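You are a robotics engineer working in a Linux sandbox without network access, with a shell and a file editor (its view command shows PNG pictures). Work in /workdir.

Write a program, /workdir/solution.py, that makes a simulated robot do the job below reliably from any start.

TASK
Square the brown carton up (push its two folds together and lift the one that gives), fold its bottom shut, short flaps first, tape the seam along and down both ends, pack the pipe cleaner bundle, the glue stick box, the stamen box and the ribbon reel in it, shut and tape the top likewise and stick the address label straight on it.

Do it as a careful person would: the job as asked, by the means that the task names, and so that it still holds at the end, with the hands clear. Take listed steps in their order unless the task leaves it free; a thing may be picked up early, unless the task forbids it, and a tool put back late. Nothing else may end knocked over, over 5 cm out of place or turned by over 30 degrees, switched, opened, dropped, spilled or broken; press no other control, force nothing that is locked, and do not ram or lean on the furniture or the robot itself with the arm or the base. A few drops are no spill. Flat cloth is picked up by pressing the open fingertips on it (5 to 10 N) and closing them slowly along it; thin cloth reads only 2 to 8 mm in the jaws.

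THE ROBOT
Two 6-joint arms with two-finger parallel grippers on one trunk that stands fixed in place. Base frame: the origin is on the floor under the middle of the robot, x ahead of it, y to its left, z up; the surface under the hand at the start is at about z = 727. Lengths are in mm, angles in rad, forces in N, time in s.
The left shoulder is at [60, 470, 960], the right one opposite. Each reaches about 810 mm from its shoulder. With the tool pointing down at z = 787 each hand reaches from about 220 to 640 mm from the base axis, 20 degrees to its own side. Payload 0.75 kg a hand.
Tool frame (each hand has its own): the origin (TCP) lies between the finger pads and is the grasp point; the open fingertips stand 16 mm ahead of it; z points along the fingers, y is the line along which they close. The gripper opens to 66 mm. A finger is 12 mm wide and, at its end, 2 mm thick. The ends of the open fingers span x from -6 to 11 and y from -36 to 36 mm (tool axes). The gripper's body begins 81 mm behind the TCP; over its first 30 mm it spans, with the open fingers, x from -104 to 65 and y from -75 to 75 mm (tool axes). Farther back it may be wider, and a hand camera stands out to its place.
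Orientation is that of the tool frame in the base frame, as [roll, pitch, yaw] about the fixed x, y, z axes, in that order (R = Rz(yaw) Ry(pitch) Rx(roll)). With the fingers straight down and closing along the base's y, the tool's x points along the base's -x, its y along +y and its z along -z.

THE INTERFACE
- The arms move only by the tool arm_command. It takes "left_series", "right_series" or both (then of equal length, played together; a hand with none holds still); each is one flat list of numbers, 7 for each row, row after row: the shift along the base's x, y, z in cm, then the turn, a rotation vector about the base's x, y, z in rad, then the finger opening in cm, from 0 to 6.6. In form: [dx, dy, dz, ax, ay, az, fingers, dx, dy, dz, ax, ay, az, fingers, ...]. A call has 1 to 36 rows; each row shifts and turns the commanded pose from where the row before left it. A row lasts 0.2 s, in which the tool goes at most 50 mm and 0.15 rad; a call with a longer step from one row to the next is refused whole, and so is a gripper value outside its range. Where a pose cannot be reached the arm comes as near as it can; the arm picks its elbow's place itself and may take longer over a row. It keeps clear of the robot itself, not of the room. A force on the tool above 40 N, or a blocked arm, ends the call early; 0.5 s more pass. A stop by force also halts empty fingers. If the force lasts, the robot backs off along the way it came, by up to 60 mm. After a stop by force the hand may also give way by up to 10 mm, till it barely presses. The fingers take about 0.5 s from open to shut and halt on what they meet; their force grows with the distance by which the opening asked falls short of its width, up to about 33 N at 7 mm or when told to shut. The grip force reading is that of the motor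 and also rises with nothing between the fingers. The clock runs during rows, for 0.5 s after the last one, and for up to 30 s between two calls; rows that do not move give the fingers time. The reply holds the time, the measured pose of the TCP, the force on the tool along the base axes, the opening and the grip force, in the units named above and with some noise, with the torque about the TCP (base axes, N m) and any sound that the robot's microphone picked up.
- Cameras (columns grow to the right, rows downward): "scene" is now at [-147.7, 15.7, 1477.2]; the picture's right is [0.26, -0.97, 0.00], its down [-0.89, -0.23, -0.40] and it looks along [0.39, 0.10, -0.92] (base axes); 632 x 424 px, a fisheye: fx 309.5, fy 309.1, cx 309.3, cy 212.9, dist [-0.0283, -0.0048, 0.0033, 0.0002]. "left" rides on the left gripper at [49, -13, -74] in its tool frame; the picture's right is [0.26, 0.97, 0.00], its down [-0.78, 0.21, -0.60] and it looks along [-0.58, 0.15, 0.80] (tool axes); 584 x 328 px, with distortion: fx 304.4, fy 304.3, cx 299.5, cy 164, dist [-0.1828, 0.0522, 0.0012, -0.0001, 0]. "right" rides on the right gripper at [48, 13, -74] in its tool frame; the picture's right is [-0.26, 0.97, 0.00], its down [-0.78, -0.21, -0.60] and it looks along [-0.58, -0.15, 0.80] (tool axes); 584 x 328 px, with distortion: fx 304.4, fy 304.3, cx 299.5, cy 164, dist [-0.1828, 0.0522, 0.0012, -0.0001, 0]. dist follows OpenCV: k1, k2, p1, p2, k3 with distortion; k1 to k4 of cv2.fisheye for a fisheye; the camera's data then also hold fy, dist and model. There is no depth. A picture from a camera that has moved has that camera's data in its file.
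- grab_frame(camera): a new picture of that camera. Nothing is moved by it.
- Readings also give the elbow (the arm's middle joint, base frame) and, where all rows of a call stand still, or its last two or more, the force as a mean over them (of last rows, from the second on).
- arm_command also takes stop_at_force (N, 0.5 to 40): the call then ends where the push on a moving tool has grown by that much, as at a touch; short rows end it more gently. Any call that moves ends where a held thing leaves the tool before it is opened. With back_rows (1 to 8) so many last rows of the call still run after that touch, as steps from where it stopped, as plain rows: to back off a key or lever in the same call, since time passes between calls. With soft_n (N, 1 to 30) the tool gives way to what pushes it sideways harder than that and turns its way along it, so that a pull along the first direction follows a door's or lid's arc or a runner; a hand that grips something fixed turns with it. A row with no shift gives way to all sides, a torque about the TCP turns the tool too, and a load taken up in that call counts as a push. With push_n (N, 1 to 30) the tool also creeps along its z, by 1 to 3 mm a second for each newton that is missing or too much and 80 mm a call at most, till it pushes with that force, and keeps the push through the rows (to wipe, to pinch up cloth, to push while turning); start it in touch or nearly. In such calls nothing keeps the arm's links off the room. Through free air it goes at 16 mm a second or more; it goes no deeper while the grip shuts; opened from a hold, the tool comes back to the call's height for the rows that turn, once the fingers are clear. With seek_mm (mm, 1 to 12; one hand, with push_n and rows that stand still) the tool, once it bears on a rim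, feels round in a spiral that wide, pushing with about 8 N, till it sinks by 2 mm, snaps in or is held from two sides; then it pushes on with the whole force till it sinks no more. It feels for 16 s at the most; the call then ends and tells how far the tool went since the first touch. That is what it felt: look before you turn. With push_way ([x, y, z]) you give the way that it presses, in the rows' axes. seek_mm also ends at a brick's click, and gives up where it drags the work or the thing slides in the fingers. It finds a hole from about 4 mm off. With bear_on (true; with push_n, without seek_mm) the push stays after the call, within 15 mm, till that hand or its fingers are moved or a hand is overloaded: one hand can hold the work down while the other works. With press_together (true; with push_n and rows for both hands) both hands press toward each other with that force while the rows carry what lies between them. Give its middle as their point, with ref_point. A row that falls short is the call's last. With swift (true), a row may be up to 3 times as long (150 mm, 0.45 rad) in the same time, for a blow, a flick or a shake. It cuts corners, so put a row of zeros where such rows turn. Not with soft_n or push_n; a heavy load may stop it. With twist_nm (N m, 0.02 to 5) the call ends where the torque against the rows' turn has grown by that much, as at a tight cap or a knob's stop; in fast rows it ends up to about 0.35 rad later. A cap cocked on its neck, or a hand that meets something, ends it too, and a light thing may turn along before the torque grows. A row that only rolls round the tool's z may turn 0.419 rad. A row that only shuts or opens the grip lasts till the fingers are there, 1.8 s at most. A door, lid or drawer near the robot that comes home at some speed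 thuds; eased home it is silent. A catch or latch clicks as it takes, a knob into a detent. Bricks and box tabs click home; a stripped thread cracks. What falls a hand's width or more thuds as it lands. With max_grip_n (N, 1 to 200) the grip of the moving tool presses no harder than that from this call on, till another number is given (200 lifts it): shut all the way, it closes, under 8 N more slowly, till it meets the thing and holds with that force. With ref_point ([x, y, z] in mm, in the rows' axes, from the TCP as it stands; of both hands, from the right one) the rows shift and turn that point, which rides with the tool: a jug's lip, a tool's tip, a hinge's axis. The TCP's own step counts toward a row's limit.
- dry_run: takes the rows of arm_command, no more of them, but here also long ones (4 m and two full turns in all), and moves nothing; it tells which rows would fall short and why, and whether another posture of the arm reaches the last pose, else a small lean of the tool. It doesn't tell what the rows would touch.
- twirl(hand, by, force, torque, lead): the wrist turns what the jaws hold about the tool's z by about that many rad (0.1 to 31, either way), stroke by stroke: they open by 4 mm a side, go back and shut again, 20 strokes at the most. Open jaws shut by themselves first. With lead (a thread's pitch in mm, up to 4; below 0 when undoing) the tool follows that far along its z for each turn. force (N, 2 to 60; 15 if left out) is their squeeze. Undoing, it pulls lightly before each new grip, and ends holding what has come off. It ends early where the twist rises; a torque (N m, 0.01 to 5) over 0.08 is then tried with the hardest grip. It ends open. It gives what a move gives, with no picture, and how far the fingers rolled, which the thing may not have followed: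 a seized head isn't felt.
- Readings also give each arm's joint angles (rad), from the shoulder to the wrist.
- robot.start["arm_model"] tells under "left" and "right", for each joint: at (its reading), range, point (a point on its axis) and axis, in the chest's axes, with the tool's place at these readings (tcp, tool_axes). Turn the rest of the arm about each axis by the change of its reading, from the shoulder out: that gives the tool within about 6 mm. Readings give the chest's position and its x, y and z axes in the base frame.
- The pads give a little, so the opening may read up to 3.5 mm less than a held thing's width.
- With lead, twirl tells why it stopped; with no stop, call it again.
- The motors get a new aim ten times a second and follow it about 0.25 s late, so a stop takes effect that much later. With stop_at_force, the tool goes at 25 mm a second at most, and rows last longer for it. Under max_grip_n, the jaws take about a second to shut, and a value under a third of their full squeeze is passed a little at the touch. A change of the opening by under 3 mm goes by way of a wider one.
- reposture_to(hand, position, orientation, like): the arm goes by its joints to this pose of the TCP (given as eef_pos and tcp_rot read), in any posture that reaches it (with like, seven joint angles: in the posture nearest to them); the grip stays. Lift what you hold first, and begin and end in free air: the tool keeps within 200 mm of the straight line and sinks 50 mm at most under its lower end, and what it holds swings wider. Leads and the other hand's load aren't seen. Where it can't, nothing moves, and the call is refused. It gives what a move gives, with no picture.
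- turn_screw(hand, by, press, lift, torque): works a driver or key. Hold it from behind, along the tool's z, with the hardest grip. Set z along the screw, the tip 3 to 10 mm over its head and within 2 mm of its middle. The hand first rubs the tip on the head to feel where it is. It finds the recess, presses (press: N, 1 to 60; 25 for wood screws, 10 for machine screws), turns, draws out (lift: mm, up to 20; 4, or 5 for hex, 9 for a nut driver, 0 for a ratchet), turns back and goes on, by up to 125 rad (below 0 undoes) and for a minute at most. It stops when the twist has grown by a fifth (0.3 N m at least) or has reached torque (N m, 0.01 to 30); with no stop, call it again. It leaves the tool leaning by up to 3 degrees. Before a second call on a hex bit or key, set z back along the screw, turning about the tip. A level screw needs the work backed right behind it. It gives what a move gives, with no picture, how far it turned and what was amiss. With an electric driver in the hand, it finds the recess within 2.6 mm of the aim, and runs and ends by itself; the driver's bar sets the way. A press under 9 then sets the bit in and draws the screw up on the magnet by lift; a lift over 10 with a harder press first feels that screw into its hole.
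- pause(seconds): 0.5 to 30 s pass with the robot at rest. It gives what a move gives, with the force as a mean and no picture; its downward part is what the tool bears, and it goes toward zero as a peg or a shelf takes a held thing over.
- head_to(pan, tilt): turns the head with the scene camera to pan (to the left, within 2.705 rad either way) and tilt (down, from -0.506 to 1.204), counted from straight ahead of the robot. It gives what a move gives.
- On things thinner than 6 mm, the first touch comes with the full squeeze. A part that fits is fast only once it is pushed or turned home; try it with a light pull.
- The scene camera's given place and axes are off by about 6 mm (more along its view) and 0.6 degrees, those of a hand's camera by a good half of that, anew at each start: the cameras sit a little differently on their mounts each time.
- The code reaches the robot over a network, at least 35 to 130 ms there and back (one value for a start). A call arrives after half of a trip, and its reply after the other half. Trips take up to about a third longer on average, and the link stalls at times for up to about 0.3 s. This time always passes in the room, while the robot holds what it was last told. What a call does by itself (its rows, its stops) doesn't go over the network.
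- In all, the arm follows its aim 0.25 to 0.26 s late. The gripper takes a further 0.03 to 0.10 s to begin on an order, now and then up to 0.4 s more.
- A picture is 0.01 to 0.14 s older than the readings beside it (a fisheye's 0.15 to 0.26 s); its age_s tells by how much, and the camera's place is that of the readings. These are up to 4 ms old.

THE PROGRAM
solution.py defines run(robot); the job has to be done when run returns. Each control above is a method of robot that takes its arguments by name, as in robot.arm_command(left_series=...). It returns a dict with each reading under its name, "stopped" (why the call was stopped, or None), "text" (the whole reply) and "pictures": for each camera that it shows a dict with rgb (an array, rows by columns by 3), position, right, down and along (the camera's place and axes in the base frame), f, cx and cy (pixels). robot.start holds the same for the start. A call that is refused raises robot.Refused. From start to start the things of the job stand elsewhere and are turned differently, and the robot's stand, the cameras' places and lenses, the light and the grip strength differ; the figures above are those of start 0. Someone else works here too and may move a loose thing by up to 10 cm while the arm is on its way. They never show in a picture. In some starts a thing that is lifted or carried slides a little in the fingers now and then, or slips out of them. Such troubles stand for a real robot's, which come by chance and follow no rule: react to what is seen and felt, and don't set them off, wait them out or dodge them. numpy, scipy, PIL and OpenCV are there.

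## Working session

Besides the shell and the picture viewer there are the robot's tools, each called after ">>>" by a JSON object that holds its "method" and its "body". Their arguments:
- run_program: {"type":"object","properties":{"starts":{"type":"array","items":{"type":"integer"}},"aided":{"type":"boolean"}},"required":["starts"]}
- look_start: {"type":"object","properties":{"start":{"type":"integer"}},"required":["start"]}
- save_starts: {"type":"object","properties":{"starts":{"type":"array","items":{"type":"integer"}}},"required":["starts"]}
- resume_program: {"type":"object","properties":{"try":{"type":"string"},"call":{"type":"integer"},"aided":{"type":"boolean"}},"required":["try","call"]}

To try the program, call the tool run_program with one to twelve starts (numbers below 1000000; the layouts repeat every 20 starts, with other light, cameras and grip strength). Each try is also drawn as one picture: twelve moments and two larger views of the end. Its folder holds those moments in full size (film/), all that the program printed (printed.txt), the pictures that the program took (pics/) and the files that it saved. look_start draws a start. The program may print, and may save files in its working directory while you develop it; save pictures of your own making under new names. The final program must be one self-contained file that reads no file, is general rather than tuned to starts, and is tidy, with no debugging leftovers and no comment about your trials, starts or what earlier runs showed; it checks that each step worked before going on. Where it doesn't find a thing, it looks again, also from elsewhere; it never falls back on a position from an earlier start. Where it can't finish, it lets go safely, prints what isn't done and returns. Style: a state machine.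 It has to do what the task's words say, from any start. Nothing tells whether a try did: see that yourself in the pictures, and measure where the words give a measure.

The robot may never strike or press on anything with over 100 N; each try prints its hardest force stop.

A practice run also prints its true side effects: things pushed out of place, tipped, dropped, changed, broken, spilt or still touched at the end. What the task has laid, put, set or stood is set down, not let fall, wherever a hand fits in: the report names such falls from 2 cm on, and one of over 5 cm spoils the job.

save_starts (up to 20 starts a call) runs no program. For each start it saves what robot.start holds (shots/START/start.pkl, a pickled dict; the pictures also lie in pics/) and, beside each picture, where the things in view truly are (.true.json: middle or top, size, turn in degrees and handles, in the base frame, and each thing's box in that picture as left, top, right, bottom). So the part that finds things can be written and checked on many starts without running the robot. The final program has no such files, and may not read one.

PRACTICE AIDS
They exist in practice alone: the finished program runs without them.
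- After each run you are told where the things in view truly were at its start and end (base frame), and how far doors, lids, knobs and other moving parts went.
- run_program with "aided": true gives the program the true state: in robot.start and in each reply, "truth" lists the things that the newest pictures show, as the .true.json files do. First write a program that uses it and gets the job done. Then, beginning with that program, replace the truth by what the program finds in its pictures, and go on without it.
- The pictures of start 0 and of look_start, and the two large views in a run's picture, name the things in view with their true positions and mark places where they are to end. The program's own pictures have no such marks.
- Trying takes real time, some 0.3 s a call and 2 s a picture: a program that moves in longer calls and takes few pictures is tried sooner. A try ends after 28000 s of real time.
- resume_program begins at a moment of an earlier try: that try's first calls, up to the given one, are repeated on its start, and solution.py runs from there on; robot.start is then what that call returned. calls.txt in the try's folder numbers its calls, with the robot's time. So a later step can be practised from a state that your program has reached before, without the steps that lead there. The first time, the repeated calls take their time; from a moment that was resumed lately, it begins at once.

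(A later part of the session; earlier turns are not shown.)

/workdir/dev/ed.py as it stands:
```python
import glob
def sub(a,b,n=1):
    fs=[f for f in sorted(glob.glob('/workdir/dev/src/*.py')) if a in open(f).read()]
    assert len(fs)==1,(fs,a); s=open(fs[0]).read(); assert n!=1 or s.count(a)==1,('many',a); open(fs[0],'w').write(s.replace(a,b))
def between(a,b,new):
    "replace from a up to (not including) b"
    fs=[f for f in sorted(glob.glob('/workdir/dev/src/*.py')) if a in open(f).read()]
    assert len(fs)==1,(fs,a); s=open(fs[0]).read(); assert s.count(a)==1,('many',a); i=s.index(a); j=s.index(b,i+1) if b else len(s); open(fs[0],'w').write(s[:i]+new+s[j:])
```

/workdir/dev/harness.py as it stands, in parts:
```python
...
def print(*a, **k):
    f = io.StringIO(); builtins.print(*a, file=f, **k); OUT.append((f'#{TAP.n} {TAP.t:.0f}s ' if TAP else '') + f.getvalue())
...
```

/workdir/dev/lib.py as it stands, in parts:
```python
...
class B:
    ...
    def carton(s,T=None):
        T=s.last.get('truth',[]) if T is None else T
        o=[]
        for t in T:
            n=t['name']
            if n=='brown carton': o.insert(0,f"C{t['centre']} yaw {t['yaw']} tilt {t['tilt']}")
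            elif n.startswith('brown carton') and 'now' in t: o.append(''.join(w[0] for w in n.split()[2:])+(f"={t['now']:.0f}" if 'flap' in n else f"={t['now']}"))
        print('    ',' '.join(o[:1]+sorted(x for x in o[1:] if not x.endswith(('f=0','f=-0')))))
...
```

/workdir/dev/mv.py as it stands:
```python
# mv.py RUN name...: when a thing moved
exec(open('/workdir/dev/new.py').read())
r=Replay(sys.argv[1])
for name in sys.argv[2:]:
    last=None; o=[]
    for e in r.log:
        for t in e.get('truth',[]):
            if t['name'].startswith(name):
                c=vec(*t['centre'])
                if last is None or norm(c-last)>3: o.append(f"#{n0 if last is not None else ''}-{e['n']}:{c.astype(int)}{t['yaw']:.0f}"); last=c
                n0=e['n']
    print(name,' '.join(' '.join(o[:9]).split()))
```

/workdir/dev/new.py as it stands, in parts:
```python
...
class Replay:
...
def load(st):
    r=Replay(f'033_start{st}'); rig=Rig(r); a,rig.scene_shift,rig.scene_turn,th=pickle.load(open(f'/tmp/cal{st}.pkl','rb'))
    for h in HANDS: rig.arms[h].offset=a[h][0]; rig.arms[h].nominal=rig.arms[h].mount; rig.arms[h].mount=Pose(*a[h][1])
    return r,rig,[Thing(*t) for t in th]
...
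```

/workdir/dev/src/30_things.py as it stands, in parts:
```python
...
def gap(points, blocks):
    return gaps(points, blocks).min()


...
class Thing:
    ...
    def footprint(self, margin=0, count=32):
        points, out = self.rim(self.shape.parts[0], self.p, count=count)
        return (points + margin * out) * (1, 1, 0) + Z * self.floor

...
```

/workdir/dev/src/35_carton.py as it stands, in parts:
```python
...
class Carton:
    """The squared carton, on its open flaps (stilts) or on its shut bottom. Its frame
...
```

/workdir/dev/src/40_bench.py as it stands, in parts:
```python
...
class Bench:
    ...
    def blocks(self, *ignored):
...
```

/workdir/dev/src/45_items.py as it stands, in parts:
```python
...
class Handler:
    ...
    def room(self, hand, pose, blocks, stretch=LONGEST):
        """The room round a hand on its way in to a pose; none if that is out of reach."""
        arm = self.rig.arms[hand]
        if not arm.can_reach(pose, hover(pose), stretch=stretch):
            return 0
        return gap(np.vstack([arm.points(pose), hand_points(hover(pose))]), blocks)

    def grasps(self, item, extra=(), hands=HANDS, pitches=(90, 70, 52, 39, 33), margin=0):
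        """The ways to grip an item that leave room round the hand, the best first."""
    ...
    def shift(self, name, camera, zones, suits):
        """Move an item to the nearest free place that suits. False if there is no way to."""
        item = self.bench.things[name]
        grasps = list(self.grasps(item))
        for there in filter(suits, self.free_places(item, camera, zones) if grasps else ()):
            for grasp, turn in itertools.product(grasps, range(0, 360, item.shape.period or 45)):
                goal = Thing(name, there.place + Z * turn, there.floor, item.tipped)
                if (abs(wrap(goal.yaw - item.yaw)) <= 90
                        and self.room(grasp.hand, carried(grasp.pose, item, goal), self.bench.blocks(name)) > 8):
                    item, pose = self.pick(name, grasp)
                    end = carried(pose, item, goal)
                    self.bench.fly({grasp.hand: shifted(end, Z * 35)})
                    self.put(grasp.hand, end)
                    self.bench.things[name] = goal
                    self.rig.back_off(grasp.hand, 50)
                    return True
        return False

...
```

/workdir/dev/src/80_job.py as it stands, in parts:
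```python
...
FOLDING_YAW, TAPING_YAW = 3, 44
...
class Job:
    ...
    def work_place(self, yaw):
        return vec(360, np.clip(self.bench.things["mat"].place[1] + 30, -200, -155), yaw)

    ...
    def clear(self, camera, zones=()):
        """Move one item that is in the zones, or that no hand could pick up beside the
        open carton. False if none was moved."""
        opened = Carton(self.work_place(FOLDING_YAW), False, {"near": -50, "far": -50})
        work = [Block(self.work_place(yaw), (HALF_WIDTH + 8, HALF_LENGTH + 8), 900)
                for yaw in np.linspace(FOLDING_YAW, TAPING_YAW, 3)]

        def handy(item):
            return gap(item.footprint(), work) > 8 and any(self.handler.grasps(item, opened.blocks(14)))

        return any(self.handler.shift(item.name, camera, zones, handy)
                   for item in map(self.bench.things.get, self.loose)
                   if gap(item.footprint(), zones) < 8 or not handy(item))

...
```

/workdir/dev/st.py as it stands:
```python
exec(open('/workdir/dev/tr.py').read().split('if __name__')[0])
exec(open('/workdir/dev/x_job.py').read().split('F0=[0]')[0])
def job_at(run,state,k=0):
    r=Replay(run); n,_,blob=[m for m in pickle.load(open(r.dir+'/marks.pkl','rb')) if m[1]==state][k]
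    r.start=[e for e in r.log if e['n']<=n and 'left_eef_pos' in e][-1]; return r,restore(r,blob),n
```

```bash
cd /workdir/dev; cat > /tmp/t7.py <<'E'
exec(open('/workdir/dev/st.py').read())
r=Replay('061_start36'); print(r.by[499]['text'][:300]); print(r.by[499]['left_joint angles'],r.by[499]['right_joint angles'],r.by[498]['left_joint angles'],r.by[498]['right_joint angles'])
r=Replay('061_start32'); marks=[(m[0],m[1]) for m in pickle.load(open(r.dir+'/marks.pkl','rb'))]; k=[m for m in marks if m[1]=='pack']; print(k)
r,job,n=job_at('061_start32','pack',6); b,h=job.bench,job.handler
it=b.things['ribbon reel']; print(it.place,b.carton.place,b.carton.flaps,b.things['label'].place,b.things['mat'].place)
g=list(h.grasps(it)); print(len(g),Counter(x.hand for x in g))
opened = Carton(job.work_place(FOLDING_YAW), False, {"near": -50, "far": -50})
for m in (0,2,4): g=list(h.grasps(it,opened.blocks(14),margin=m)); print(m,len(g),Counter(x.hand for x in g))
r,job,n=job_at('061_start32','check_standing',0); it=job.bench.things['ribbon reel']; print(it.place)
for m in (0,2,4): g=list(job.handler.grasps(it,opened.blocks(14),margin=m)); print(m,len(g),Counter(x.hand for x in g))
E
python3 /tmp/t7.py; python3 mv.py 061_start32 'ribbon reel' | head -5; sed -n '/^class Arm/,$p' src/10_base.py
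```

```text
t: 1130.2
left_eef_pos: [306.8, 162.7, 939.3]
left_tcp_rot: [-2.337, 0.38, -2.813]
left_contact_force: [3.0, -3.4, -2.0]
left_moment: [-0.13, -0.04, 0.01]
left_grip_width: 65.8
left_gripper_force: 0.1
left_joint angles: [0.892, -0.145, 0.0, 2.435, -0.344, -0.019, 1.401]
left_elbow: [69.9, 458.1, 126
[0.892, -0.145, 0.0, 2.435, -0.344, -0.019, 1.401] [0.339, 0.021, 0.0, 2.112, 0.616, 1.168, -1.471] [1.093, 0.401, 0.0, 2.169, -0.206, -0.691, 1.792] [0.456, 0.426, 0.0, 1.84, 0.887, 0.965, -1.958]
[(231, 'pack'), (251, 'pack'), (265, 'pack'), (285, 'pack'), (299, 'pack'), (320, 'pack'), (328, 'pack'), (336, 'pack'), (347, 'pack'), (361, 'pack')]
[566.9  25.9  67.4] [ 357.5 -199.2    4. ] {'near': np.float64(-48.0), 'far': np.float64(-44.0), 'left': np.float64(2.0), 'right': np.float64(0.0)} [526.4 146.6  -2.4] [ 461.6 -228.2    0.1]
0 Counter()
0 0 Counter()
2 0 Counter()
4 0 Counter()
[570.3  28.8 -42.9]
0 0 Counter()
2 0 Counter()
4 0 Counter()
ribbon reel #-0:[577 37 737]5 #39-40:[577 36 766]5 #40-41:[556 21 764]-11 #41-42:[558 22 747]-11 #42-43:[558 23 739]-11 #355-356:[558 24 769]-10 #356-357:[437 20 769]-16 #357-358:[439 23 746]-16 #358-359:[440 22 737]-16
class Arm:
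    """One arm's kinematics and calibration, and what it was last told."""

    def __init__(self, name, shoulder):
        side = SIDE[name]
        self.name = name
        self.shoulder = shoulder
        self.signs = vec(-side, 1, 1, -side, 1, -side)
        self.offset = np.zeros(6)        # true joint angles less their readings
        self.mount = None                # the hand camera's pose in the tool frame
        self.readings = np.zeros(6)
        self.drive = np.zeros(6)         # the way each joint last turned, -1 to 1
        self.command, self.goal = None, Pose(ZERO, np.eye(3), OPEN)
        self.trims = 0
        self.push = ZERO
        self.carry()

    def carry(self, cargo=NOTHING, weight=0.0, middle=ZERO, tip=(0, 0, 16)):
        """Set the load: its outline, weight and middle, and the point of it that presses."""
        self.cargo, self.weight, self.middle, self.tip = cargo, weight, middle, vec(*tip)

    @property
    def loaded(self):
        return len(self.cargo) > 0

    def chain(self, joints):
        """Joint axes, a point on each of them, and the tool's axes."""
        q = np.degrees(joints * self.signs)
        base = rz(q[0])
        elbow = self.shoulder + base @ ry(q[1] + CRANK) @ Z * UPPER_ARM
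        fore = base @ ry(q[1] + q[2] - 90)
        wrist = elbow + fore[:, 0] * FOREARM
        hand = fore @ rx(q[3]) @ ry(q[4])
        axes = np.array([Z, base[:, 1], base[:, 1], fore[:, 0], hand[:, 1], hand[:, 0]])
        points = np.array([self.shoulder, self.shoulder, elbow, wrist, wrist, wrist])
        return axes * self.signs[:, None], points, hand @ rx(q[5]) @ ry(90)

    def forward(self, joints):
        _, points, tool = self.chain(joints)
        return Pose(points[-1] + tool[:, 2] * HAND, tool)

    def stretch(self, pose):
        return norm(pose.p - pose.R[:, 2] * HAND - self.shoulder)

    def inverse(self, pose, near=None, bend=1):
        """Joint angles for a pose: nearest to near, else with the wrist bent forward (1) or back."""
        wrist = pose.p - pose.R[:, 2] * HAND - self.shoulder
        span = norm(wrist)
        if not 100 < span < UPPER_ARM + FOREARM - 1:
            raise OutOfReach(f"the {self.name} arm does not reach {pose.p.round()}")
        rise = math.acos((UPPER_ARM**2 + span**2 - FOREARM**2) / (2 * UPPER_ARM * span))
        crook = math.acos((UPPER_ARM**2 + FOREARM**2 - span**2) / (2 * UPPER_ARM * FOREARM))
        swing = heading_of(wrist)
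        lift = math.degrees(math.acos(wrist[2] / span) - rise) - CRANK
        elbow = 180 - math.degrees(crook) + CRANK
        m = (rz(swing) @ ry(lift + elbow - 90)).T @ pose.R @ ry(-90)
        ways = [self.signs * [*np.radians([swing, lift, elbow]),
                              math.atan2(s * m[1, 0], -s * m[2, 0]),
                              s * math.acos(np.clip(m[0, 0], -1, 1)),
                              math.atan2(s * m[0, 1], s * m[0, 2])] for s in (bend, -bend)]
        return ways[0] if near is None else min(ways, key=lambda q: abs(q - near).max())

    def slack(self, joints):
        read = joints - self.offset
        return min((read - JOINT_RANGE[:, 0]).min(), (JOINT_RANGE[:, 1] - read).min())

    def can_reach(self, *poses, stretch=LONGEST):
        return all(110 < self.stretch(pose) < stretch and self.slack(self.inverse(pose)) > 0.06
                   for pose in poses)

    def pose(self):
        return self.forward(self.readings + self.offset)

    def lead(self, joints, drive, push):
        """How far the soft joints have to be told beyond the angles wanted, to
        make up for their sag and friction and for the load, and to push."""
        axes, points, tool = self.chain(joints)
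        links = np.array([(points[2] - points[0]) / UPPER_ARM,
                          (points[3] - points[2]) / FOREARM, tool[:, 2], tool[:, 0]])
        levers = np.outer(axes[:, 1], links[:, 0]) - np.outer(axes[:, 0], links[:, 1])
        sag = (levers * SAG_PER_LEVER).sum(1)
        friction = JOINT_FRICTION + abs(sag) * FRICTION_PER_SAG
        tcp = points[-1] + tool[:, 2] * HAND
        torque = (np.cross(axes, tcp + tool @ self.tip - points) @ push
                  + np.cross(axes, tcp + tool @ self.middle - points) @ Z * self.weight)
        return 0.85 * friction * drive - sag + torque / JOINT_STIFFNESS

    def resync(self):
        """Work out from the readings what the arm is being told."""
        self.push, self.trims, self.goal = ZERO, 0, self.pose()._replace(grip=self.goal.grip)
        self.command = self.forward(self.readings + self.lead(self.readings, self.drive, ZERO))

    def trim(self):
        """After a move through free air, learn from what is left of the way."""
        gain = max(0.3, 0.9 / (1 + self.trims))
        now = self.pose()
        self.trims += 1
        self.command = Pose(self.command.p + gain * (now.p - self.goal.p),
                            rotmat(gain * rotvec(now.R @ self.goal.R.T)) @ self.command.R)

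    def row(self, pose, joints, before, push):
        """The row of arm_command that takes the hand one step on, to a true pose."""
        self.drive = np.clip(self.drive + (joints - before) / 0.004, -1, 1)
        told = self.forward(joints - self.offset + self.lead(joints, self.drive, push))
        shift, turn = told.p - self.command.p, rotvec(told.R @ self.command.R.T)
        shift *= 49 / max(49, norm(shift))
        turn *= 0.148 / max(0.148, norm(turn))
        self.command = Pose(self.command.p + shift, rotmat(turn) @ self.command.R)
        self.goal, self.push = pose, push
        return [float(v) for v in (*shift / 10, *turn, min(pose.grip / 10, 6.6))]

    def points(self, pose):
        """Points on the hand, on what it holds and under the forearm."""
        axes, joints, _ = self.chain(self.inverse(pose))
        forearm = np.linspace(joints[2], joints[3], 8)[2:, None] + np.outer((-28, 28), axes[1]) - 28 * Z
        return np.vstack([hand_points(pose, self.cargo), *forearm])

    def lowest(self, pose):
        return hand_points(pose, self.cargo)[:, 2].min()

    def leaned(self, pose):
        """A pose, leant by up to 12 degrees about its tip if it is at the edge of reach."""
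        tip = pose.p + 16 * pose.R[:, 2]
        for _ in range(52):
            if self.stretch(pose) < LONGEST:
                break
            turn = rotmat(0.004 * unit(np.cross(pose.R[:, 2], tip - self.shoulder)))
            pose = reach(tip, turn @ pose.R, pose.grip)
        return pose

    def raised(self, pose, level):
        """A pose lifted till the hand is above a level, and drawn in if that is out of reach."""
        pose = shifted(pose, Z * max(0, level - self.lowest(pose)))
        while self.stretch(pose) > LONGEST:
            wrist = pose.p - pose.R[:, 2] * HAND
            pose = shifted(pose, 4 * unit(at_height(self.shoulder + 240 * X - wrist, 0)))
        return pose

    def swing(self, start, target, count, bend):
        """Poses to a target with the wrist's joints turning evenly and the wrist on a
        straight line, raised where the hand would dip under its two ends."""
        first, last = self.inverse(start, self.readings), self.inverse(target, bend=bend)
        poses = []
        for share in np.linspace(0, 1, count + 1)[1:]:
            ends = ((1 - share, start), (share, target))
            axes = self.forward(first + share * (last - first)).R
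            wrist = sum(k * (end.p - end.R[:, 2] * HAND) for k, end in ends)
            joints = self.inverse(Pose(wrist + axes[:, 2] * HAND, axes))
            joints[3:] = (first + share * (last - first))[3:]
            floor = sum(k * self.lowest(end) for k, end in ends) - 3
            while (self.lowest(pose := self.forward(joints)._replace(grip=target.grip)) < floor
                   and joints[1] > -1.5):
                joints[1] -= 0.01
            poses.append(pose)
        return poses
```

```bash
cd /workdir/dev; cat > /tmp/e.py <<'E'
exec(open('/workdir/dev/ed.py').read())
sub('''        def handy(item):
            return gap(item.footprint(), work) > 8 and any(self.handler.grasps(item, opened.blocks(14)))
''','''        def handy(item, margin=8):
            return (gap(item.footprint(), work) > 8
                    and any(self.handler.grasps(item, opened.blocks(12), margin=margin)))
''')
sub('''or not handy(item))''','''or not handy(item, 2))''')
sub('''stretch=stretch):
            return 0
''','''stretch=stretch):
            return -math.inf
''')
sub('''        grasps = list(self.grasps(item))
''','''        grasps = list(self.grasps(item)) or list(self.grasps(item, margin=-4))
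''')
E
python3 /tmp/e.py; time PERT=1 bash mk 2>&1 | cut -c1-220 | tail -45
```

```text
0: t=991 .. pick70:r-plat=1.4
1: t=1011 ...
2: t=1072 ..... pick79:l-plat=-18.7 carry191:r-leaf=-7.1
3: t=999 ...
4: t=1088 ...... square124:r-tape=-0.2 carry188:r-tape=-3.8 carry190:r-tape=-3.9 carry191:r-tape=-2.5 carry179:r-tape=1.2
5: t=992 ... square124:r-tape=1.9
6: t=1030 ...... put85:l-leaf=1.4 shift116:l-labe=0.1
7: t=1043 ....
8: t=1050 ....
9: t=1037 .....
10: t=1030 ... square124:r-tape=1.2
11: t=1064 ..... square124:r-tape=0.5
12: t=1015 ....
13: t=1023 .... peel294:l-leaf=0.9
14: t=978 .. peel294:l-leaf=0.8 peel295:l-leaf=0.8
15: t=1009 .... carry191:r-tape=0.4
16: t=1007 ....
17: t=1065 ....
18: t=995 ....
19: t=1003 .... carry190:r-tape=0.4 carry191:r-tape=-2.3 carry179:r-tape=1.7
real	3m54.153s
user	7m41.688s
sys	0m1.743s
```

```bash
cd /workdir/dev; ./bld fails=7 tmax=1900 roll=1
```

```text
(no output)
```

>>> {"method": "run_program", "body": {"starts": [22,33,40,42,43,44,46,48,49,53,54,55], "aided": true}}

```text
start 22: the program ran to its end; ended at 1253 s after 535 calls; force stops 0; side effects: none; picture: runs/062_start22/film.png
truly, at the start (base frame, mm): brown carton middle [412.0, -217.0, 729.0], turned -116.0 degrees; pipe cleaner bundle middle [299.0, -30.0, 737.0], turned -2.0 degrees; brown carton inside top [372.0, -197.0, 805.0], turned -116.0 degrees; glue stick box middle [226.0, 39.0, 734.0], turned 4.0 degrees; stamen box middle [236.0, -129.0, 741.0], turned 90.0 degrees; ribbon reel middle [265.0, 121.0, 737.0], turned -143.0 degrees; address label middle [478.0, 71.0, 800.0], turned -79.0 degrees; brown carton back top flap middle [426.0, -391.0, 738.0], turned to 0.0 degrees (shut 90.0, open 0.0); brown carton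 front top flap middle [492.0, -256.0, 729.0], turned to 0.0 degrees (shut 90.0, open 0.0); brown carton back wall middle [346.0, -352.0, 738.0], turned to 178.0 degrees (shut 90.0, open 0.0); brown carton left top flap middle [501.0, -227.0, 735.0], turned to 0.0 degrees (shut 90.0, open 0.0); brown carton left wall middle [425.0, -190.0, 735.0], turned to 2.0 degrees (shut 90.0, open 0.0); brown carton back bottom flap middle [266.0, -312.0, 738.0], turned to 0.0 degrees (shut 90.0, open 0.0); brown carton front bottom flap middle [332.0, -178.0, 729.0], turned to 0.0 degrees (shut 90.0, open 0.0); brown carton left bottom flap middle [349.0, -153.0, 735.0], turned to 0.0 degrees (shut 90.0, open 0.0); carton leaflet middle [718.0, -178.0, 858.0], turned -87.0 degrees
truly, at the end (base frame, mm): brown carton middle [417.0, -142.0, 779.0], turned -46.0 degrees; address label middle [382.0, -164.0, 832.0], turned -138.0 degrees; blue tape gun middle [384.0, -600.0, 754.0], turned 8.0 degrees; hamper tray middle [316.0, 340.0, 740.0], turned -90.0 degrees; brown carton back top flap middle [335.0, -223.0, 830.0], turned to 89.9 degrees (shut 90.0, open 0.0); brown carton back wall middle [307.0, -250.0, 779.0], turned to 90.5 degrees (shut 90.0, open 0.0); brown carton right wall middle [436.0, -273.0, 779.0], turned to 89.5 degrees (shut 90.0, open 0.0)
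truly, parts that move: brown carton back top flap turns from 90 (shut) to 0 (open) degrees: 0 at the start, -97.9 to 90.3 on the way, 89.9 at the end; brown carton front top flap turns from 90 (shut) to 0 (open) degrees: 0 at the start, -93 to 90.1 on the way, 90.1 at the end; brown carton back wall turns from 90 (shut) to 0 (open) degrees: 178 at the start, 45 to 178 on the way, 90.5 at the end; brown carton left top flap turns from 90 (shut) to 0 (open) degrees: 0 at the start, 0 to 129.7 on the way, 89.8 at the end; brown carton left wall turns from 90 (shut) to 0 (open) degrees: 2 at the start, 2 to 135 on the way, 89.5 at the end; brown carton back bottom flap turns from 90 (shut) to 0 (open) degrees: 0 at the start, -0.9 to 90.3 on the way, 89.9 at the end; brown carton front bottom flap turns from 90 (shut) to 0 (open) degrees: 0 at the start, 0 to 90.3 on the way, 89.9 at the end; brown carton left bottom flap turns from 90 (shut) to 0 (open) degrees: 0 at the start, 0 to 130 on the way, 89.7 at the end

start 33: the program ran to its end; ended at 1124 s after 522 calls; force stops 0; side effects: none; picture: runs/062_start33/film.png
truly, at the start (base frame, mm): brown carton middle [505.0, -205.0, 729.0], turned -95.0 degrees; pipe cleaner bundle middle [369.0, -24.0, 737.0], turned 1.0 degrees; brown carton inside top [460.0, -201.0, 805.0], turned -95.0 degrees; glue stick box middle [402.0, 52.0, 734.0], turned -3.0 degrees; stamen box middle [321.0, 143.0, 739.0], turned -81.0 degrees; ribbon reel middle [500.0, 61.0, 737.0], turned -168.0 degrees; address label middle [610.0, 63.0, 800.0], turned -116.0 degrees; brown carton left bottom flap middle [423.0, -168.0, 735.0], turned to 0.0 degrees (shut 90.0, open 0.0); brown carton front bottom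 flap middle [416.0, -197.0, 729.0], turned to 0.0 degrees (shut 90.0, open 0.0); brown carton back bottom flap middle [404.0, -347.0, 738.0], turned to 0.0 degrees (shut 90.0, open 0.0); brown carton left wall middle [507.0, -175.0, 735.0], turned to 2.0 degrees (shut 90.0, open 0.0); brown carton back wall middle [492.0, -354.0, 738.0], turned to 178.0 degrees (shut 90.0, open 0.0); brown carton left top flap middle [592.0, -182.0, 735.0], turned to 0.0 degrees (shut 90.0, open 0.0); brown carton front top flap middle [593.0, -212.0, 729.0], turned to 0.0 degrees (shut 90.0, open 0.0); hamper tray middle [416.0, 340.0, 740.0], turned -90.0 degrees; brown carton back top flap middle [581.0, -362.0, 738.0], turned to 0.0 degrees (shut 90.0, open 0.0)
truly, at the end (base frame, mm): brown carton middle [412.0, -146.0, 779.0], turned -45.0 degrees; address label middle [380.0, -167.0, 832.0], turned -136.0 degrees; brown carton back top flap middle [330.0, -227.0, 830.0], turned to 90.0 degrees (shut 90.0, open 0.0); brown carton back wall middle [303.0, -254.0, 779.0], turned to 90.1 degrees (shut 90.0, open 0.0); blue tape gun middle [473.0, -608.0, 754.0], turned 8.0 degrees; hamper tray middle [416.0, 340.0, 740.0], turned -90.0 degrees; brown carton left top flap middle [309.0, -151.0, 826.0], turned to 90.0 degrees (shut 90.0, open 0.0); brown carton front top flap middle [385.0, -172.0, 830.0], turned to 90.3 degrees (shut 90.0, open 0.0)
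truly, parts that move: brown carton left bottom flap turns from 90 (shut) to 0 (open) degrees: 0 at the start, 0 to 129.7 on the way, 89.7 at the end; brown carton front bottom flap turns from 90 (shut) to 0 (open) degrees: 0 at the start, -0.1 to 90.3 on the way, 90 at the end; brown carton back bottom flap turns from 90 (shut) to 0 (open) degrees: 0 at the start, -0.3 to 90.3 on the way, 89.9 at the end; brown carton left wall turns from 90 (shut) to 0 (open) degrees: 2 at the start, 2 to 135 on the way, 89.9 at the end; brown carton back wall turns from 90 (shut) to 0 (open) degrees: 178 at the start, 45 to 178 on the way, 90.1 at the end; brown carton left top flap turns from 90 (shut) to 0 (open) degrees: 0 at the start, 0 to 129.7 on the way, 90 at the end; brown carton front top flap turns from 90 (shut) to 0 (open) degrees: 0 at the start, -97.9 to 90.3 on the way, 90.3 at the end; brown carton back top flap turns from 90 (shut) to 0 (open) degrees: 0 at the start, -96.9 to 90.3 on the way, 90 at the end

start 40: the program ran to its end; ended at 1078 s after 493 calls; force stops 0; side effects: none; picture: runs/062_start40/film.png
truly, at the start (base frame, mm): pipe cleaner bundle middle [330.0, -2.0, 737.0], turned 11.0 degrees; brown carton inside top [340.0, -203.0, 805.0], turned -123.0 degrees; glue stick box middle [234.0, 61.0, 734.0], turned 0.0 degrees; stamen box middle [258.0, 133.0, 739.0], turned -83.0 degrees; ribbon reel middle [342.0, 101.0, 737.0], turned -41.0 degrees; address label middle [465.0, 23.0, 800.0], turned -96.0 degrees; brown carton front top flap middle [452.0, -275.0, 729.0], turned to 0.0 degrees (shut 90.0, open 0.0); brown carton left top flap middle [465.0, -247.0, 735.0], turned to 0.0 degrees (shut 90.0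, open 0.0); brown carton back top flap middle [372.0, -401.0, 738.0], turned to 0.0 degrees (shut 90.0, open 0.0); carton leaflet middle [689.0, -287.0, 858.0], turned -92.0 degrees; brown carton left wall middle [394.0, -201.0, 735.0], turned to 2.0 degrees (shut 90.0, open 0.0); brown carton back wall middle [297.0, -353.0, 738.0], turned to 178.0 degrees (shut 90.0, open 0.0); brown carton left bottom flap middle [322.0, -156.0, 735.0], turned to 0.0 degrees (shut 90.0, open 0.0); brown carton front bottom flap middle [303.0, -179.0, 729.0], turned to 0.0 degrees (shut 90.0, open 0.0); brown carton back bottom flap middle [222.0, -305.0, 738.0], turned to 0.0 degrees (shut 90.0, open 0.0); label feeder middle [503.0, 19.0, 762.0], turned -96.0 degrees
truly, at the end (base frame, mm): brown carton middle [413.0, -146.0, 779.0], turned -46.0 degrees; address label middle [380.0, -165.0, 832.0], turned -136.0 degrees; blue tape gun middle [392.0, -610.0, 754.0], turned 5.0 degrees; hamper tray middle [316.0, 340.0, 740.0], turned -90.0 degrees; brown carton back top flap middle [331.0, -227.0, 830.0], turned to 90.0 degrees (shut 90.0, open 0.0); brown carton back wall middle [303.0, -254.0, 779.0], turned to 90.1 degrees (shut 90.0, open 0.0); brown carton right top flap middle [406.0, -249.0, 826.0], turned to 90.0 degrees (shut 90.0, open 0.0); brown carton right wall middle [433.0, -276.0, 779.0], turned to 89.9 degrees (shut 90.0, open 0.0); brown carton left top flap middle [310.0, -151.0, 826.0], turned to 90.0 degrees (shut 90.0, open 0.0); brown carton front top flap middle [386.0, -173.0, 830.0], turned to 90.3 degrees (shut 90.0, open 0.0)
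truly, parts that move: brown carton front top flap turns from 90 (shut) to 0 (open) degrees: 0 at the start, -93.4 to 90.3 on the way, 90.3 at the end; brown carton left top flap turns from 90 (shut) to 0 (open) degrees: 0 at the start, -0.1 to 130 on the way, 90 at the end; brown carton back top flap turns from 90 (shut) to 0 (open) degrees: 0 at the start, -98.7 to 90.3 on the way, 90 at the end; brown carton left wall turns from 90 (shut) to 0 (open) degrees: 2 at the start, 2 to 135 on the way, 89.9 at the end; brown carton back wall turns from 90 (shut) to 0 (open) degrees: 178 at the start, 45 to 178 on the way, 90.1 at the end; brown carton left bottom flap turns from 90 (shut) to 0 (open) degrees: 0 at the start, 0 to 130.2 on the way, 89.7 at the end; brown carton front bottom flap turns from 90 (shut) to 0 (open) degrees: 0 at the start, -0.6 to 90.3 on the way, 89.9 at the end; brown carton back bottom flap turns from 90 (shut) to 0 (open) degrees: 0 at the start, -2.5 to 90.3 on the way, 89.9 at the end

start 42: the program ran to its end; ended at 1277 s after 549 calls; force stops 0; side effects: none; picture: runs/062_start42/film.png
truly, at the start (base frame, mm): brown carton middle [412.0, -217.0, 729.0], turned -116.0 degrees; pipe cleaner bundle middle [299.0, -30.0, 737.0], turned -2.0 degrees; brown carton inside top [372.0, -197.0, 805.0], turned -116.0 degrees; glue stick box middle [226.0, 39.0, 734.0], turned 4.0 degrees; stamen box middle [236.0, -129.0, 741.0], turned 90.0 degrees; ribbon reel middle [265.0, 121.0, 737.0], turned -143.0 degrees; address label middle [478.0, 71.0, 800.0], turned -79.0 degrees; label feeder middle [516.0, 78.0, 762.0], turned -79.0 degrees; brown carton back wall middle [346.0, -352.0, 738.0], turned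 to 178.0 degrees (shut 90.0, open 0.0); brown carton left bottom flap middle [349.0, -153.0, 735.0], turned to 0.0 degrees (shut 90.0, open 0.0); brown carton back bottom flap middle [266.0, -312.0, 738.0], turned to 0.0 degrees (shut 90.0, open 0.0); brown carton left wall middle [425.0, -190.0, 735.0], turned to 2.0 degrees (shut 90.0, open 0.0); brown carton back top flap middle [426.0, -391.0, 738.0], turned to 0.0 degrees (shut 90.0, open 0.0); brown carton front bottom flap middle [332.0, -178.0, 729.0], turned to 0.0 degrees (shut 90.0, open 0.0); brown carton front top flap middle [492.0, -256.0, 729.0], turned to 0.0 degrees (shut 90.0, open 0.0); brown carton left top flap middle [501.0, -227.0, 735.0], turned to 0.0 degrees (shut 90.0, open 0.0)
truly, at the end (base frame, mm): brown carton middle [417.0, -144.0, 779.0], turned -46.0 degrees; address label middle [382.0, -165.0, 832.0], turned -137.0 degrees; blue tape gun middle [384.0, -603.0, 754.0], turned 8.0 degrees; hamper tray middle [316.0, 340.0, 740.0], turned -90.0 degrees; brown carton back top flap middle [334.0, -224.0, 830.0], turned to 89.9 degrees (shut 90.0, open 0.0); brown carton back wall middle [306.0, -250.0, 779.0], turned to 90.3 degrees (shut 90.0, open 0.0); brown carton right wall middle [436.0, -274.0, 779.0], turned to 89.7 degrees (shut 90.0, open 0.0); brown carton left top flap middle [314.0, -147.0, 826.0], turned to 90.0 degrees (shut 90.0, open 0.0); brown carton front top flap middle [390.0, -170.0, 830.0], turned to 90.3 degrees (shut 90.0, open 0.0)
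truly, parts that move: brown carton back wall turns from 90 (shut) to 0 (open) degrees: 178 at the start, 45 to 178 on the way, 90.3 at the end; brown carton left bottom flap turns from 90 (shut) to 0 (open) degrees: 0 at the start, 0 to 129.9 on the way, 89.7 at the end; brown carton back bottom flap turns from 90 (shut) to 0 (open) degrees: 0 at the start, -1.3 to 90.3 on the way, 89.9 at the end; brown carton left wall turns from 90 (shut) to 0 (open) degrees: 2 at the start, 2 to 135 on the way, 89.7 at the end; brown carton back top flap turns from 90 (shut) to 0 (open) degrees: 0 at the start, -97 to 90.3 on the way, 89.9 at the end; brown carton front bottom flap turns from 90 (shut) to 0 (open) degrees: 0 at the start, -0.3 to 90.3 on the way, 89.9 at the end; brown carton front top flap turns from 90 (shut) to 0 (open) degrees: 0 at the start, -95.7 to 90.3 on the way, 90.3 at the end; brown carton left top flap turns from 90 (shut) to 0 (open) degrees: 0 at the start, 0 to 130 on the way, 90 at the end

start 43: the program ran to its end; ended at 1105 s after 512 calls; force stops 0; side effects: none; picture: runs/062_start43/film.png
truly, at the start (base frame, mm): brown carton middle [453.0, -197.0, 729.0], turned -94.0 degrees; pipe cleaner bundle middle [411.0, 34.0, 737.0], turned -2.0 degrees; brown carton inside top [408.0, -194.0, 805.0], turned -94.0 degrees; glue stick box middle [355.0, 89.0, 734.0], turned 0.0 degrees; stamen box middle [351.0, 151.0, 739.0], turned -8.0 degrees; ribbon reel middle [456.0, 103.0, 737.0], turned 170.0 degrees; address label middle [557.0, 93.0, 800.0], turned -92.0 degrees; brown carton left bottom flap middle [370.0, -161.0, 735.0], turned to 0.0 degrees (shut 90.0, open 0.0); brown carton front bottom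 flap middle [364.0, -191.0, 729.0], turned to 0.0 degrees (shut 90.0, open 0.0); brown carton left wall middle [454.0, -167.0, 735.0], turned to 2.0 degrees (shut 90.0, open 0.0); label feeder middle [595.0, 92.0, 762.0], turned -92.0 degrees; brown carton back bottom flap middle [355.0, -341.0, 738.0], turned to 0.0 degrees (shut 90.0, open 0.0); brown carton left top flap middle [539.0, -172.0, 735.0], turned to 0.0 degrees (shut 90.0, open 0.0); brown carton back wall middle [443.0, -346.0, 738.0], turned to 178.0 degrees (shut 90.0, open 0.0); brown carton front top flap middle [541.0, -202.0, 729.0], turned to 0.0 degrees (shut 90.0, open 0.0); hamper tray middle [416.0, 390.0, 740.0], turned -90.0 degrees
truly, at the end (base frame, mm): brown carton middle [414.0, -144.0, 779.0], turned -44.0 degrees; address label middle [379.0, -167.0, 832.0], turned -134.0 degrees; brown carton back top flap middle [333.0, -227.0, 830.0], turned to 90.0 degrees (shut 90.0, open 0.0); blue tape gun middle [454.0, -545.0, 754.0], turned 11.0 degrees; brown carton back wall middle [307.0, -254.0, 779.0], turned to 90.1 degrees (shut 90.0, open 0.0); hamper tray middle [416.0, 390.0, 740.0], turned -90.0 degrees; brown carton right wall middle [437.0, -274.0, 779.0], turned to 89.9 degrees (shut 90.0, open 0.0); brown carton left top flap middle [311.0, -151.0, 826.0], turned to 90.0 degrees (shut 90.0, open 0.0); brown carton front top flap middle [387.0, -172.0, 830.0], turned to 90.3 degrees (shut 90.0, open 0.0)
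truly, parts that move: brown carton left bottom flap turns from 90 (shut) to 0 (open) degrees: 0 at the start, 0 to 130.2 on the way, 89.7 at the end; brown carton front bottom flap turns from 90 (shut) to 0 (open) degrees: 0 at the start, 0 to 90.3 on the way, 89.9 at the end; brown carton left wall turns from 90 (shut) to 0 (open) degrees: 2 at the start, 2 to 135 on the way, 89.9 at the end; brown carton back bottom flap turns from 90 (shut) to 0 (open) degrees: 0 at the start, -0.9 to 90.3 on the way, 89.9 at the end; brown carton left top flap turns from 90 (shut) to 0 (open) degrees: 0 at the start, 0 to 129.6 on the way, 90 at the end; brown carton back wall turns from 90 (shut) to 0 (open) degrees: 178 at the start, 45 to 178 on the way, 90.1 at the end; brown carton front top flap turns from 90 (shut) to 0 (open) degrees: 0 at the start, -93.2 to 90.3 on the way, 90.3 at the end; brown carton back top flap turns from 90 (shut) to 0 (open) degrees: 0 at the start, -96 to 90.3 on the way, 90 at the end

start 44: the program ran to its end; ended at 1246 s after 557 calls; force stops 0; side effects: none; picture: runs/062_start44/film.png
truly, at the start (base frame, mm): brown carton middle [430.0, -104.0, 729.0], turned -73.0 degrees; pipe cleaner bundle middle [432.0, 141.0, 737.0], turned 11.0 degrees; brown carton inside top [387.0, -117.0, 805.0], turned -73.0 degrees; glue stick box middle [475.0, 232.0, 734.0], turned 160.0 degrees; stamen box middle [318.0, 282.0, 739.0], turned 150.0 degrees; ribbon reel middle [311.0, 202.0, 737.0], turned 91.0 degrees; address label middle [590.0, 221.0, 800.0], turned -87.0 degrees; brown carton left bottom flap middle [339.0, -100.0, 735.0], turned to 0.0 degrees (shut 90.0, open 0.0); brown carton front bottom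 flap middle [345.0, -130.0, 729.0], turned to 0.0 degrees (shut 90.0, open 0.0); label feeder middle [628.0, 223.0, 762.0], turned -87.0 degrees; brown carton left wall middle [421.0, -75.0, 735.0], turned to 2.0 degrees (shut 90.0, open 0.0); brown carton left top flap middle [502.0, -50.0, 735.0], turned to 0.0 degrees (shut 90.0, open 0.0); hamper tray middle [416.0, 490.0, 740.0], turned -90.0 degrees; brown carton back bottom flap middle [389.0, -273.0, 738.0], turned to 0.0 degrees (shut 90.0, open 0.0); brown carton front top flap middle [514.0, -77.0, 729.0], turned to 0.0 degrees (shut 90.0, open 0.0); brown carton back wall middle [474.0, -247.0, 738.0], turned to 178.0 degrees (shut 90.0, open 0.0)
truly, at the end (base frame, mm): brown carton middle [416.0, -104.0, 779.0], turned -46.0 degrees; address label middle [381.0, -125.0, 832.0], turned -137.0 degrees; hamper tray middle [416.0, 490.0, 740.0], turned -90.0 degrees; blue tape gun middle [434.0, -464.0, 754.0], turned 10.0 degrees; brown carton back top flap middle [333.0, -184.0, 830.0], turned to 90.0 degrees (shut 90.0, open 0.0); brown carton back wall middle [305.0, -211.0, 779.0], turned to 90.1 degrees (shut 90.0, open 0.0)
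truly, parts that move: brown carton left bottom flap turns from 90 (shut) to 0 (open) degrees: 0 at the start, 0 to 129.8 on the way, 89.7 at the end; brown carton front bottom flap turns from 90 (shut) to 0 (open) degrees: 0 at the start, 0 to 90.3 on the way, 89.9 at the end; brown carton left wall turns from 90 (shut) to 0 (open) degrees: 2 at the start, 2 to 135 on the way, 89.9 at the end; brown carton left top flap turns from 90 (shut) to 0 (open) degrees: 0 at the start, 0 to 129.4 on the way, 90 at the end; brown carton back bottom flap turns from 90 (shut) to 0 (open) degrees: 0 at the start, -2.4 to 90.3 on the way, 90 at the end; brown carton front top flap turns from 90 (shut) to 0 (open) degrees: 0 at the start, -96.6 to 90.3 on the way, 90.3 at the end; brown carton back wall turns from 90 (shut) to 0 (open) degrees: 178 at the start, 45 to 178 on the way, 90.1 at the end; brown carton back top flap turns from 90 (shut) to 0 (open) degrees: 0 at the start, -97.1 to 90.3 on the way, 90 at the end

start 46: the program ran to its end; ended at 990 s after 437 calls; force stops 0; side effects: none; picture: runs/062_start46/film.png
truly, at the start (base frame, mm): brown carton middle [446.0, -249.0, 729.0], turned -96.0 degrees; pipe cleaner bundle middle [337.0, -72.0, 737.0], turned -166.0 degrees; brown carton inside top [402.0, -244.0, 805.0], turned -96.0 degrees; glue stick box middle [398.0, 50.0, 734.0], turned -78.0 degrees; stamen box middle [310.0, 91.0, 739.0], turned -92.0 degrees; ribbon reel middle [302.0, 16.0, 737.0], turned 155.0 degrees; address label middle [468.0, 52.0, 800.0], turned -90.0 degrees; brown carton left bottom flap middle [365.0, -210.0, 735.0], turned to 0.0 degrees (shut 90.0, open 0.0); brown carton front bottom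 flap middle [358.0, -239.0, 729.0], turned to 0.0 degrees (shut 90.0, open 0.0); brown carton left wall middle [449.0, -219.0, 735.0], turned to 2.0 degrees (shut 90.0, open 0.0); brown carton back bottom flap middle [341.0, -388.0, 738.0], turned to 0.0 degrees (shut 90.0, open 0.0); label feeder middle [506.0, 52.0, 762.0], turned -90.0 degrees; brown carton back wall middle [429.0, -398.0, 738.0], turned to 178.0 degrees (shut 90.0, open 0.0); brown carton left top flap middle [534.0, -229.0, 735.0], turned to 0.0 degrees (shut 90.0, open 0.0); brown carton front top flap middle [534.0, -259.0, 729.0], turned to 0.0 degrees (shut 90.0, open 0.0); brown carton back top flap middle [517.0, -408.0, 738.0], turned to 0.0 degrees (shut 90.0, open 0.0)
truly, at the end (base frame, mm): brown carton middle [437.0, -184.0, 779.0], turned -86.0 degrees; pipe cleaner bundle middle [364.0, -249.0, 747.0], turned -175.0 degrees; brown carton inside top [361.0, -189.0, 735.0], turned -86.0 degrees; glue stick box middle [380.0, 66.0, 734.0], turned -93.0 degrees; stamen box middle [328.0, -195.0, 745.0], turned 6.0 degrees; ribbon reel middle [390.0, -187.0, 743.0], turned 141.0 degrees; address label middle [468.0, 52.0, 800.0], turned -90.0 degrees; hamper tray middle [316.0, 290.0, 740.0], turned -90.0 degrees; label feeder middle [506.0, 52.0, 762.0], turned -90.0 degrees; brown carton left top flap middle [354.0, -85.0, 864.0], turned to 0.0 degrees (shut 90.0, open 0.0); brown carton left wall middle [353.0, -85.0, 779.0], turned to 87.6 degrees (shut 90.0, open 0.0); blue face cloth middle [539.0, 332.0, 740.0], its own corners [[597.0, 376.0, 726.0], [561.0, 430.0, 727.0], [500.0, 237.0, 726.0], [610.0, 289.0, 727.0]], 33% lying open; brown carton left bottom flap middle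 [358.0, -123.0, 733.0], turned to 89.8 degrees (shut 90.0, open 0.0); brown carton front top flap middle [465.0, -182.0, 856.0], turned to -47.6 degrees (shut 90.0, open 0.0); brown carton right top flap middle [368.0, -299.0, 864.0], turned to -0.0 degrees (shut 90.0, open 0.0); brown carton front bottom flap middle [399.0, -186.0, 729.0], turned to 90.1 degrees (shut 90.0, open 0.0)
truly, parts that move: brown carton left bottom flap turns from 90 (shut) to 0 (open) degrees: 0 at the start, 0 to 130.1 on the way, 89.8 at the end; brown carton front bottom flap turns from 90 (shut) to 0 (open) degrees: 0 at the start, -0.2 to 90.3 on the way, 90.1 at the end; brown carton left wall turns from 90 (shut) to 0 (open) degrees: 2 at the start, 2 to 135 on the way, 87.6 at the end; brown carton back bottom flap turns from 90 (shut) to 0 (open) degrees: 0 at the start, -0.9 to 90.3 on the way, 89.9 at the end; brown carton back wall turns from 90 (shut) to 0 (open) degrees: 178 at the start, 45 to 178 on the way, 92.4 at the end; brown carton left top flap turns from 90 (shut) to 0 (open) degrees: 0 at the start, 0 to 0 on the way, 0 at the end; brown carton front top flap turns from 90 (shut) to 0 (open) degrees: 0 at the start, -95.9 to 3.2 on the way, -47.6 at the end; brown carton back top flap turns from 90 (shut) to 0 (open) degrees: 0 at the start, -98.2 to 3.9 on the way, -48.9 at the end

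start 48: the program ran to its end; ended at 1206 s after 536 calls; force stops 0; side effects: none; picture: runs/062_start48/film.png
truly, at the start (base frame, mm): brown carton middle [428.0, -108.0, 729.0], turned -66.0 degrees; pipe cleaner bundle middle [423.0, 69.0, 737.0], turned -170.0 degrees; brown carton inside top [387.0, -126.0, 805.0], turned -66.0 degrees; glue stick box middle [407.0, 143.0, 734.0], turned -10.0 degrees; stamen box middle [332.0, 241.0, 739.0], turned 152.0 degrees; ribbon reel middle [498.0, 227.0, 737.0], turned -73.0 degrees; address label middle [583.0, 149.0, 800.0], turned -75.0 degrees; brown carton left bottom flap middle [338.0, -116.0, 735.0], turned to 0.0 degrees (shut 90.0, open 0.0); brown carton front bottom flap middle [347.0, -145.0, 729.0], turned to 0.0 degrees (shut 90.0, open 0.0); brown carton left wall middle [415.0, -81.0, 735.0], turned to 2.0 degrees (shut 90.0, open 0.0); brown carton back bottom flap middle [409.0, -281.0, 738.0], turned to 0.0 degrees (shut 90.0, open 0.0); brown carton back wall middle [490.0, -245.0, 738.0], turned to 178.0 degrees (shut 90.0, open 0.0); brown carton left top flap middle [493.0, -46.0, 735.0], turned to 0.0 degrees (shut 90.0, open 0.0); brown carton front top flap middle [509.0, -71.0, 729.0], turned to 0.0 degrees (shut 90.0, open 0.0); brown carton back top flap middle [571.0, -208.0, 738.0], turned to 0.0 degrees (shut 90.0, open 0.0); label feeder middle [619.0, 158.0, 762.0], turned -75.0 degrees
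truly, at the end (base frame, mm): brown carton middle [417.0, -108.0, 779.0], turned -46.0 degrees; address label middle [382.0, -130.0, 832.0], turned -136.0 degrees; hamper tray middle [416.0, 440.0, 740.0], turned -90.0 degrees; blue tape gun middle [480.0, -505.0, 754.0], turned 10.0 degrees; brown carton back top flap middle [334.0, -188.0, 830.0], turned to 89.9 degrees (shut 90.0, open 0.0); brown carton back wall middle [306.0, -214.0, 779.0], turned to 90.1 degrees (shut 90.0, open 0.0); brown carton right wall middle [435.0, -238.0, 779.0], turned to 89.9 degrees (shut 90.0, open 0.0)
truly, parts that move: brown carton left bottom flap turns from 90 (shut) to 0 (open) degrees: 0 at the start, 0 to 129.7 on the way, 89.7 at the end; brown carton front bottom flap turns from 90 (shut) to 0 (open) degrees: 0 at the start, 0 to 90.3 on the way, 89.9 at the end; brown carton left wall turns from 90 (shut) to 0 (open) degrees: 2 at the start, 2 to 135 on the way, 89.9 at the end; brown carton back bottom flap turns from 90 (shut) to 0 (open) degrees: 0 at the start, -0.9 to 90.3 on the way, 89.9 at the end; brown carton back wall turns from 90 (shut) to 0 (open) degrees: 178 at the start, 45 to 178 on the way, 90.1 at the end; brown carton left top flap turns from 90 (shut) to 0 (open) degrees: 0 at the start, 0 to 129.6 on the way, 89.7 at the end; brown carton front top flap turns from 90 (shut) to 0 (open) degrees: 0 at the start, -94.2 to 90.3 on the way, 90.1 at the end; brown carton back top flap turns from 90 (shut) to 0 (open) degrees: 0 at the start, -97 to 90.3 on the way, 89.9 at the end

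start 49: the program ran to its end; ended at 1158 s after 536 calls; force stops 0; side effects: none; picture: runs/062_start49/film.png
truly, at the start (base frame, mm): pipe cleaner bundle middle [343.0, -56.0, 739.0], turned -169.0 degrees; brown carton inside top [288.0, -205.0, 805.0], turned -90.0 degrees; glue stick box middle [298.0, 42.0, 734.0], turned -136.0 degrees; stamen box middle [233.0, 132.0, 739.0], turned -86.0 degrees; ribbon reel middle [333.0, 132.0, 737.0], turned -90.0 degrees; address label middle [456.0, 45.0, 800.0], turned -90.0 degrees; brown carton back top flap middle [422.0, -355.0, 738.0], turned to 0.0 degrees (shut 90.0, open 0.0); brown carton back wall middle [333.0, -355.0, 738.0], turned to 178.0 degrees (shut 90.0, open 0.0); brown carton front top flap middle [422.0, -205.0, 729.0], turned to 0.0 degrees (shut 90.0, open 0.0); brown carton left top flap middle [418.0, -175.0, 735.0], turned to 0.0 degrees (shut 90.0, open 0.0); label feeder middle [494.0, 45.0, 762.0], turned -90.0 degrees; brown carton back bottom flap middle [244.0, -355.0, 738.0], turned to 0.0 degrees (shut 90.0, open 0.0); brown carton left wall middle [333.0, -175.0, 735.0], turned to 2.0 degrees (shut 90.0, open 0.0); carton leaflet middle [727.0, -300.0, 858.0], turned -90.0 degrees; blue tape gun middle [362.0, -611.0, 754.0], turned 10.0 degrees; brown carton left bottom flap middle [248.0, -175.0, 735.0], turned to 0.0 degrees (shut 90.0, open 0.0)
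truly, at the end (base frame, mm): brown carton middle [416.0, -150.0, 779.0], turned -46.0 degrees; address label middle [382.0, -171.0, 832.0], turned -136.0 degrees; blue tape gun middle [364.0, -611.0, 754.0], turned 8.0 degrees; hamper tray middle [316.0, 340.0, 740.0], turned -90.0 degrees; brown carton back top flap middle [334.0, -231.0, 830.0], turned to 89.9 degrees (shut 90.0, open 0.0); brown carton back wall middle [307.0, -258.0, 779.0], turned to 90.4 degrees (shut 90.0, open 0.0); brown carton right wall middle [437.0, -280.0, 779.0], turned to 89.6 degrees (shut 90.0, open 0.0); brown carton left top flap middle [314.0, -155.0, 826.0], turned to 90.0 degrees (shut 90.0, open 0.0); brown carton front top flap middle [389.0, -176.0, 830.0], turned to 90.3 degrees (shut 90.0, open 0.0)
truly, parts that move: brown carton back top flap turns from 90 (shut) to 0 (open) degrees: 0 at the start, -94.7 to 90.3 on the way, 89.9 at the end; brown carton back wall turns from 90 (shut) to 0 (open) degrees: 178 at the start, 45 to 178 on the way, 90.4 at the end; brown carton front top flap turns from 90 (shut) to 0 (open) degrees: 0 at the start, -97.2 to 90.3 on the way, 90.3 at the end; brown carton left top flap turns from 90 (shut) to 0 (open) degrees: 0 at the start, 0 to 130 on the way, 90 at the end; brown carton back bottom flap turns from 90 (shut) to 0 (open) degrees: 0 at the start, -2.2 to 90.3 on the way, 89.9 at the end; brown carton left wall turns from 90 (shut) to 0 (open) degrees: 2 at the start, 2 to 135 on the way, 89.6 at the end; brown carton left bottom flap turns from 90 (shut) to 0 (open) degrees: 0 at the start, 0 to 130.2 on the way, 89.7 at the end; brown carton front bottom flap turns from 90 (shut) to 0 (open) degrees: 0 at the start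, -0.3 to 90.3 on the way, 89.9 at the end

start 53: the program ran to its end; ended at 1144 s after 523 calls; force stops 0; side effects: none; picture: runs/062_start53/film.png
truly, at the start (base frame, mm): brown carton middle [505.0, -205.0, 729.0], turned -95.0 degrees; pipe cleaner bundle middle [369.0, -24.0, 737.0], turned 1.0 degrees; brown carton inside top [460.0, -201.0, 805.0], turned -95.0 degrees; glue stick box middle [402.0, 52.0, 734.0], turned -3.0 degrees; stamen box middle [321.0, 143.0, 739.0], turned -81.0 degrees; ribbon reel middle [500.0, 61.0, 737.0], turned -168.0 degrees; address label middle [610.0, 63.0, 800.0], turned -116.0 degrees; brown carton left bottom flap middle [423.0, -168.0, 735.0], turned to 0.0 degrees (shut 90.0, open 0.0); brown carton front bottom flap middle [416.0, -197.0, 729.0], turned to 0.0 degrees (shut 90.0, open 0.0); brown carton back bottom flap middle [404.0, -347.0, 738.0], turned to 0.0 degrees (shut 90.0, open 0.0); brown carton left wall middle [507.0, -175.0, 735.0], turned to 2.0 degrees (shut 90.0, open 0.0); brown carton back wall middle [492.0, -354.0, 738.0], turned to 178.0 degrees (shut 90.0, open 0.0); brown carton left top flap middle [592.0, -182.0, 735.0], turned to 0.0 degrees (shut 90.0, open 0.0); brown carton front top flap middle [593.0, -212.0, 729.0], turned to 0.0 degrees (shut 90.0, open 0.0); brown carton back top flap middle [581.0, -362.0, 738.0], turned to 0.0 degrees (shut 90.0, open 0.0); hamper tray middle [416.0, 340.0, 740.0], turned -90.0 degrees
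truly, at the end (base frame, mm): brown carton middle [415.0, -148.0, 779.0], turned -46.0 degrees; address label middle [381.0, -168.0, 832.0], turned -136.0 degrees; brown carton back top flap middle [334.0, -229.0, 830.0], turned to 90.0 degrees (shut 90.0, open 0.0); brown carton back wall middle [306.0, -256.0, 779.0], turned to 90.4 degrees (shut 90.0, open 0.0); hamper tray middle [416.0, 340.0, 740.0], turned -90.0 degrees; blue tape gun middle [487.0, -605.0, 754.0], turned 7.0 degrees; brown carton left top flap middle [313.0, -153.0, 826.0], turned to 90.0 degrees (shut 90.0, open 0.0); brown carton front top flap middle [388.0, -174.0, 830.0], turned to 90.3 degrees (shut 90.0, open 0.0)
truly, parts that move: brown carton left bottom flap turns from 90 (shut) to 0 (open) degrees: 0 at the start, 0 to 129.6 on the way, 89.7 at the end; brown carton front bottom flap turns from 90 (shut) to 0 (open) degrees: 0 at the start, 0 to 90.3 on the way, 89.9 at the end; brown carton back bottom flap turns from 90 (shut) to 0 (open) degrees: 0 at the start, -1 to 90.3 on the way, 89.9 at the end; brown carton left wall turns from 90 (shut) to 0 (open) degrees: 2 at the start, 2 to 135 on the way, 89.6 at the end; brown carton back wall turns from 90 (shut) to 0 (open) degrees: 178 at the start, 45 to 178 on the way, 90.4 at the end; brown carton left top flap turns from 90 (shut) to 0 (open) degrees: 0 at the start, 0 to 129.7 on the way, 90 at the end; brown carton front top flap turns from 90 (shut) to 0 (open) degrees: 0 at the start, -94.7 to 90.3 on the way, 90.3 at the end; brown carton back top flap turns from 90 (shut) to 0 (open) degrees: 0 at the start, -97.6 to 90.3 on the way, 90 at the end

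start 54: the program ran to its end; ended at 1062 s after 477 calls; force stops 0; side effects: none; picture: runs/062_start54/film.png
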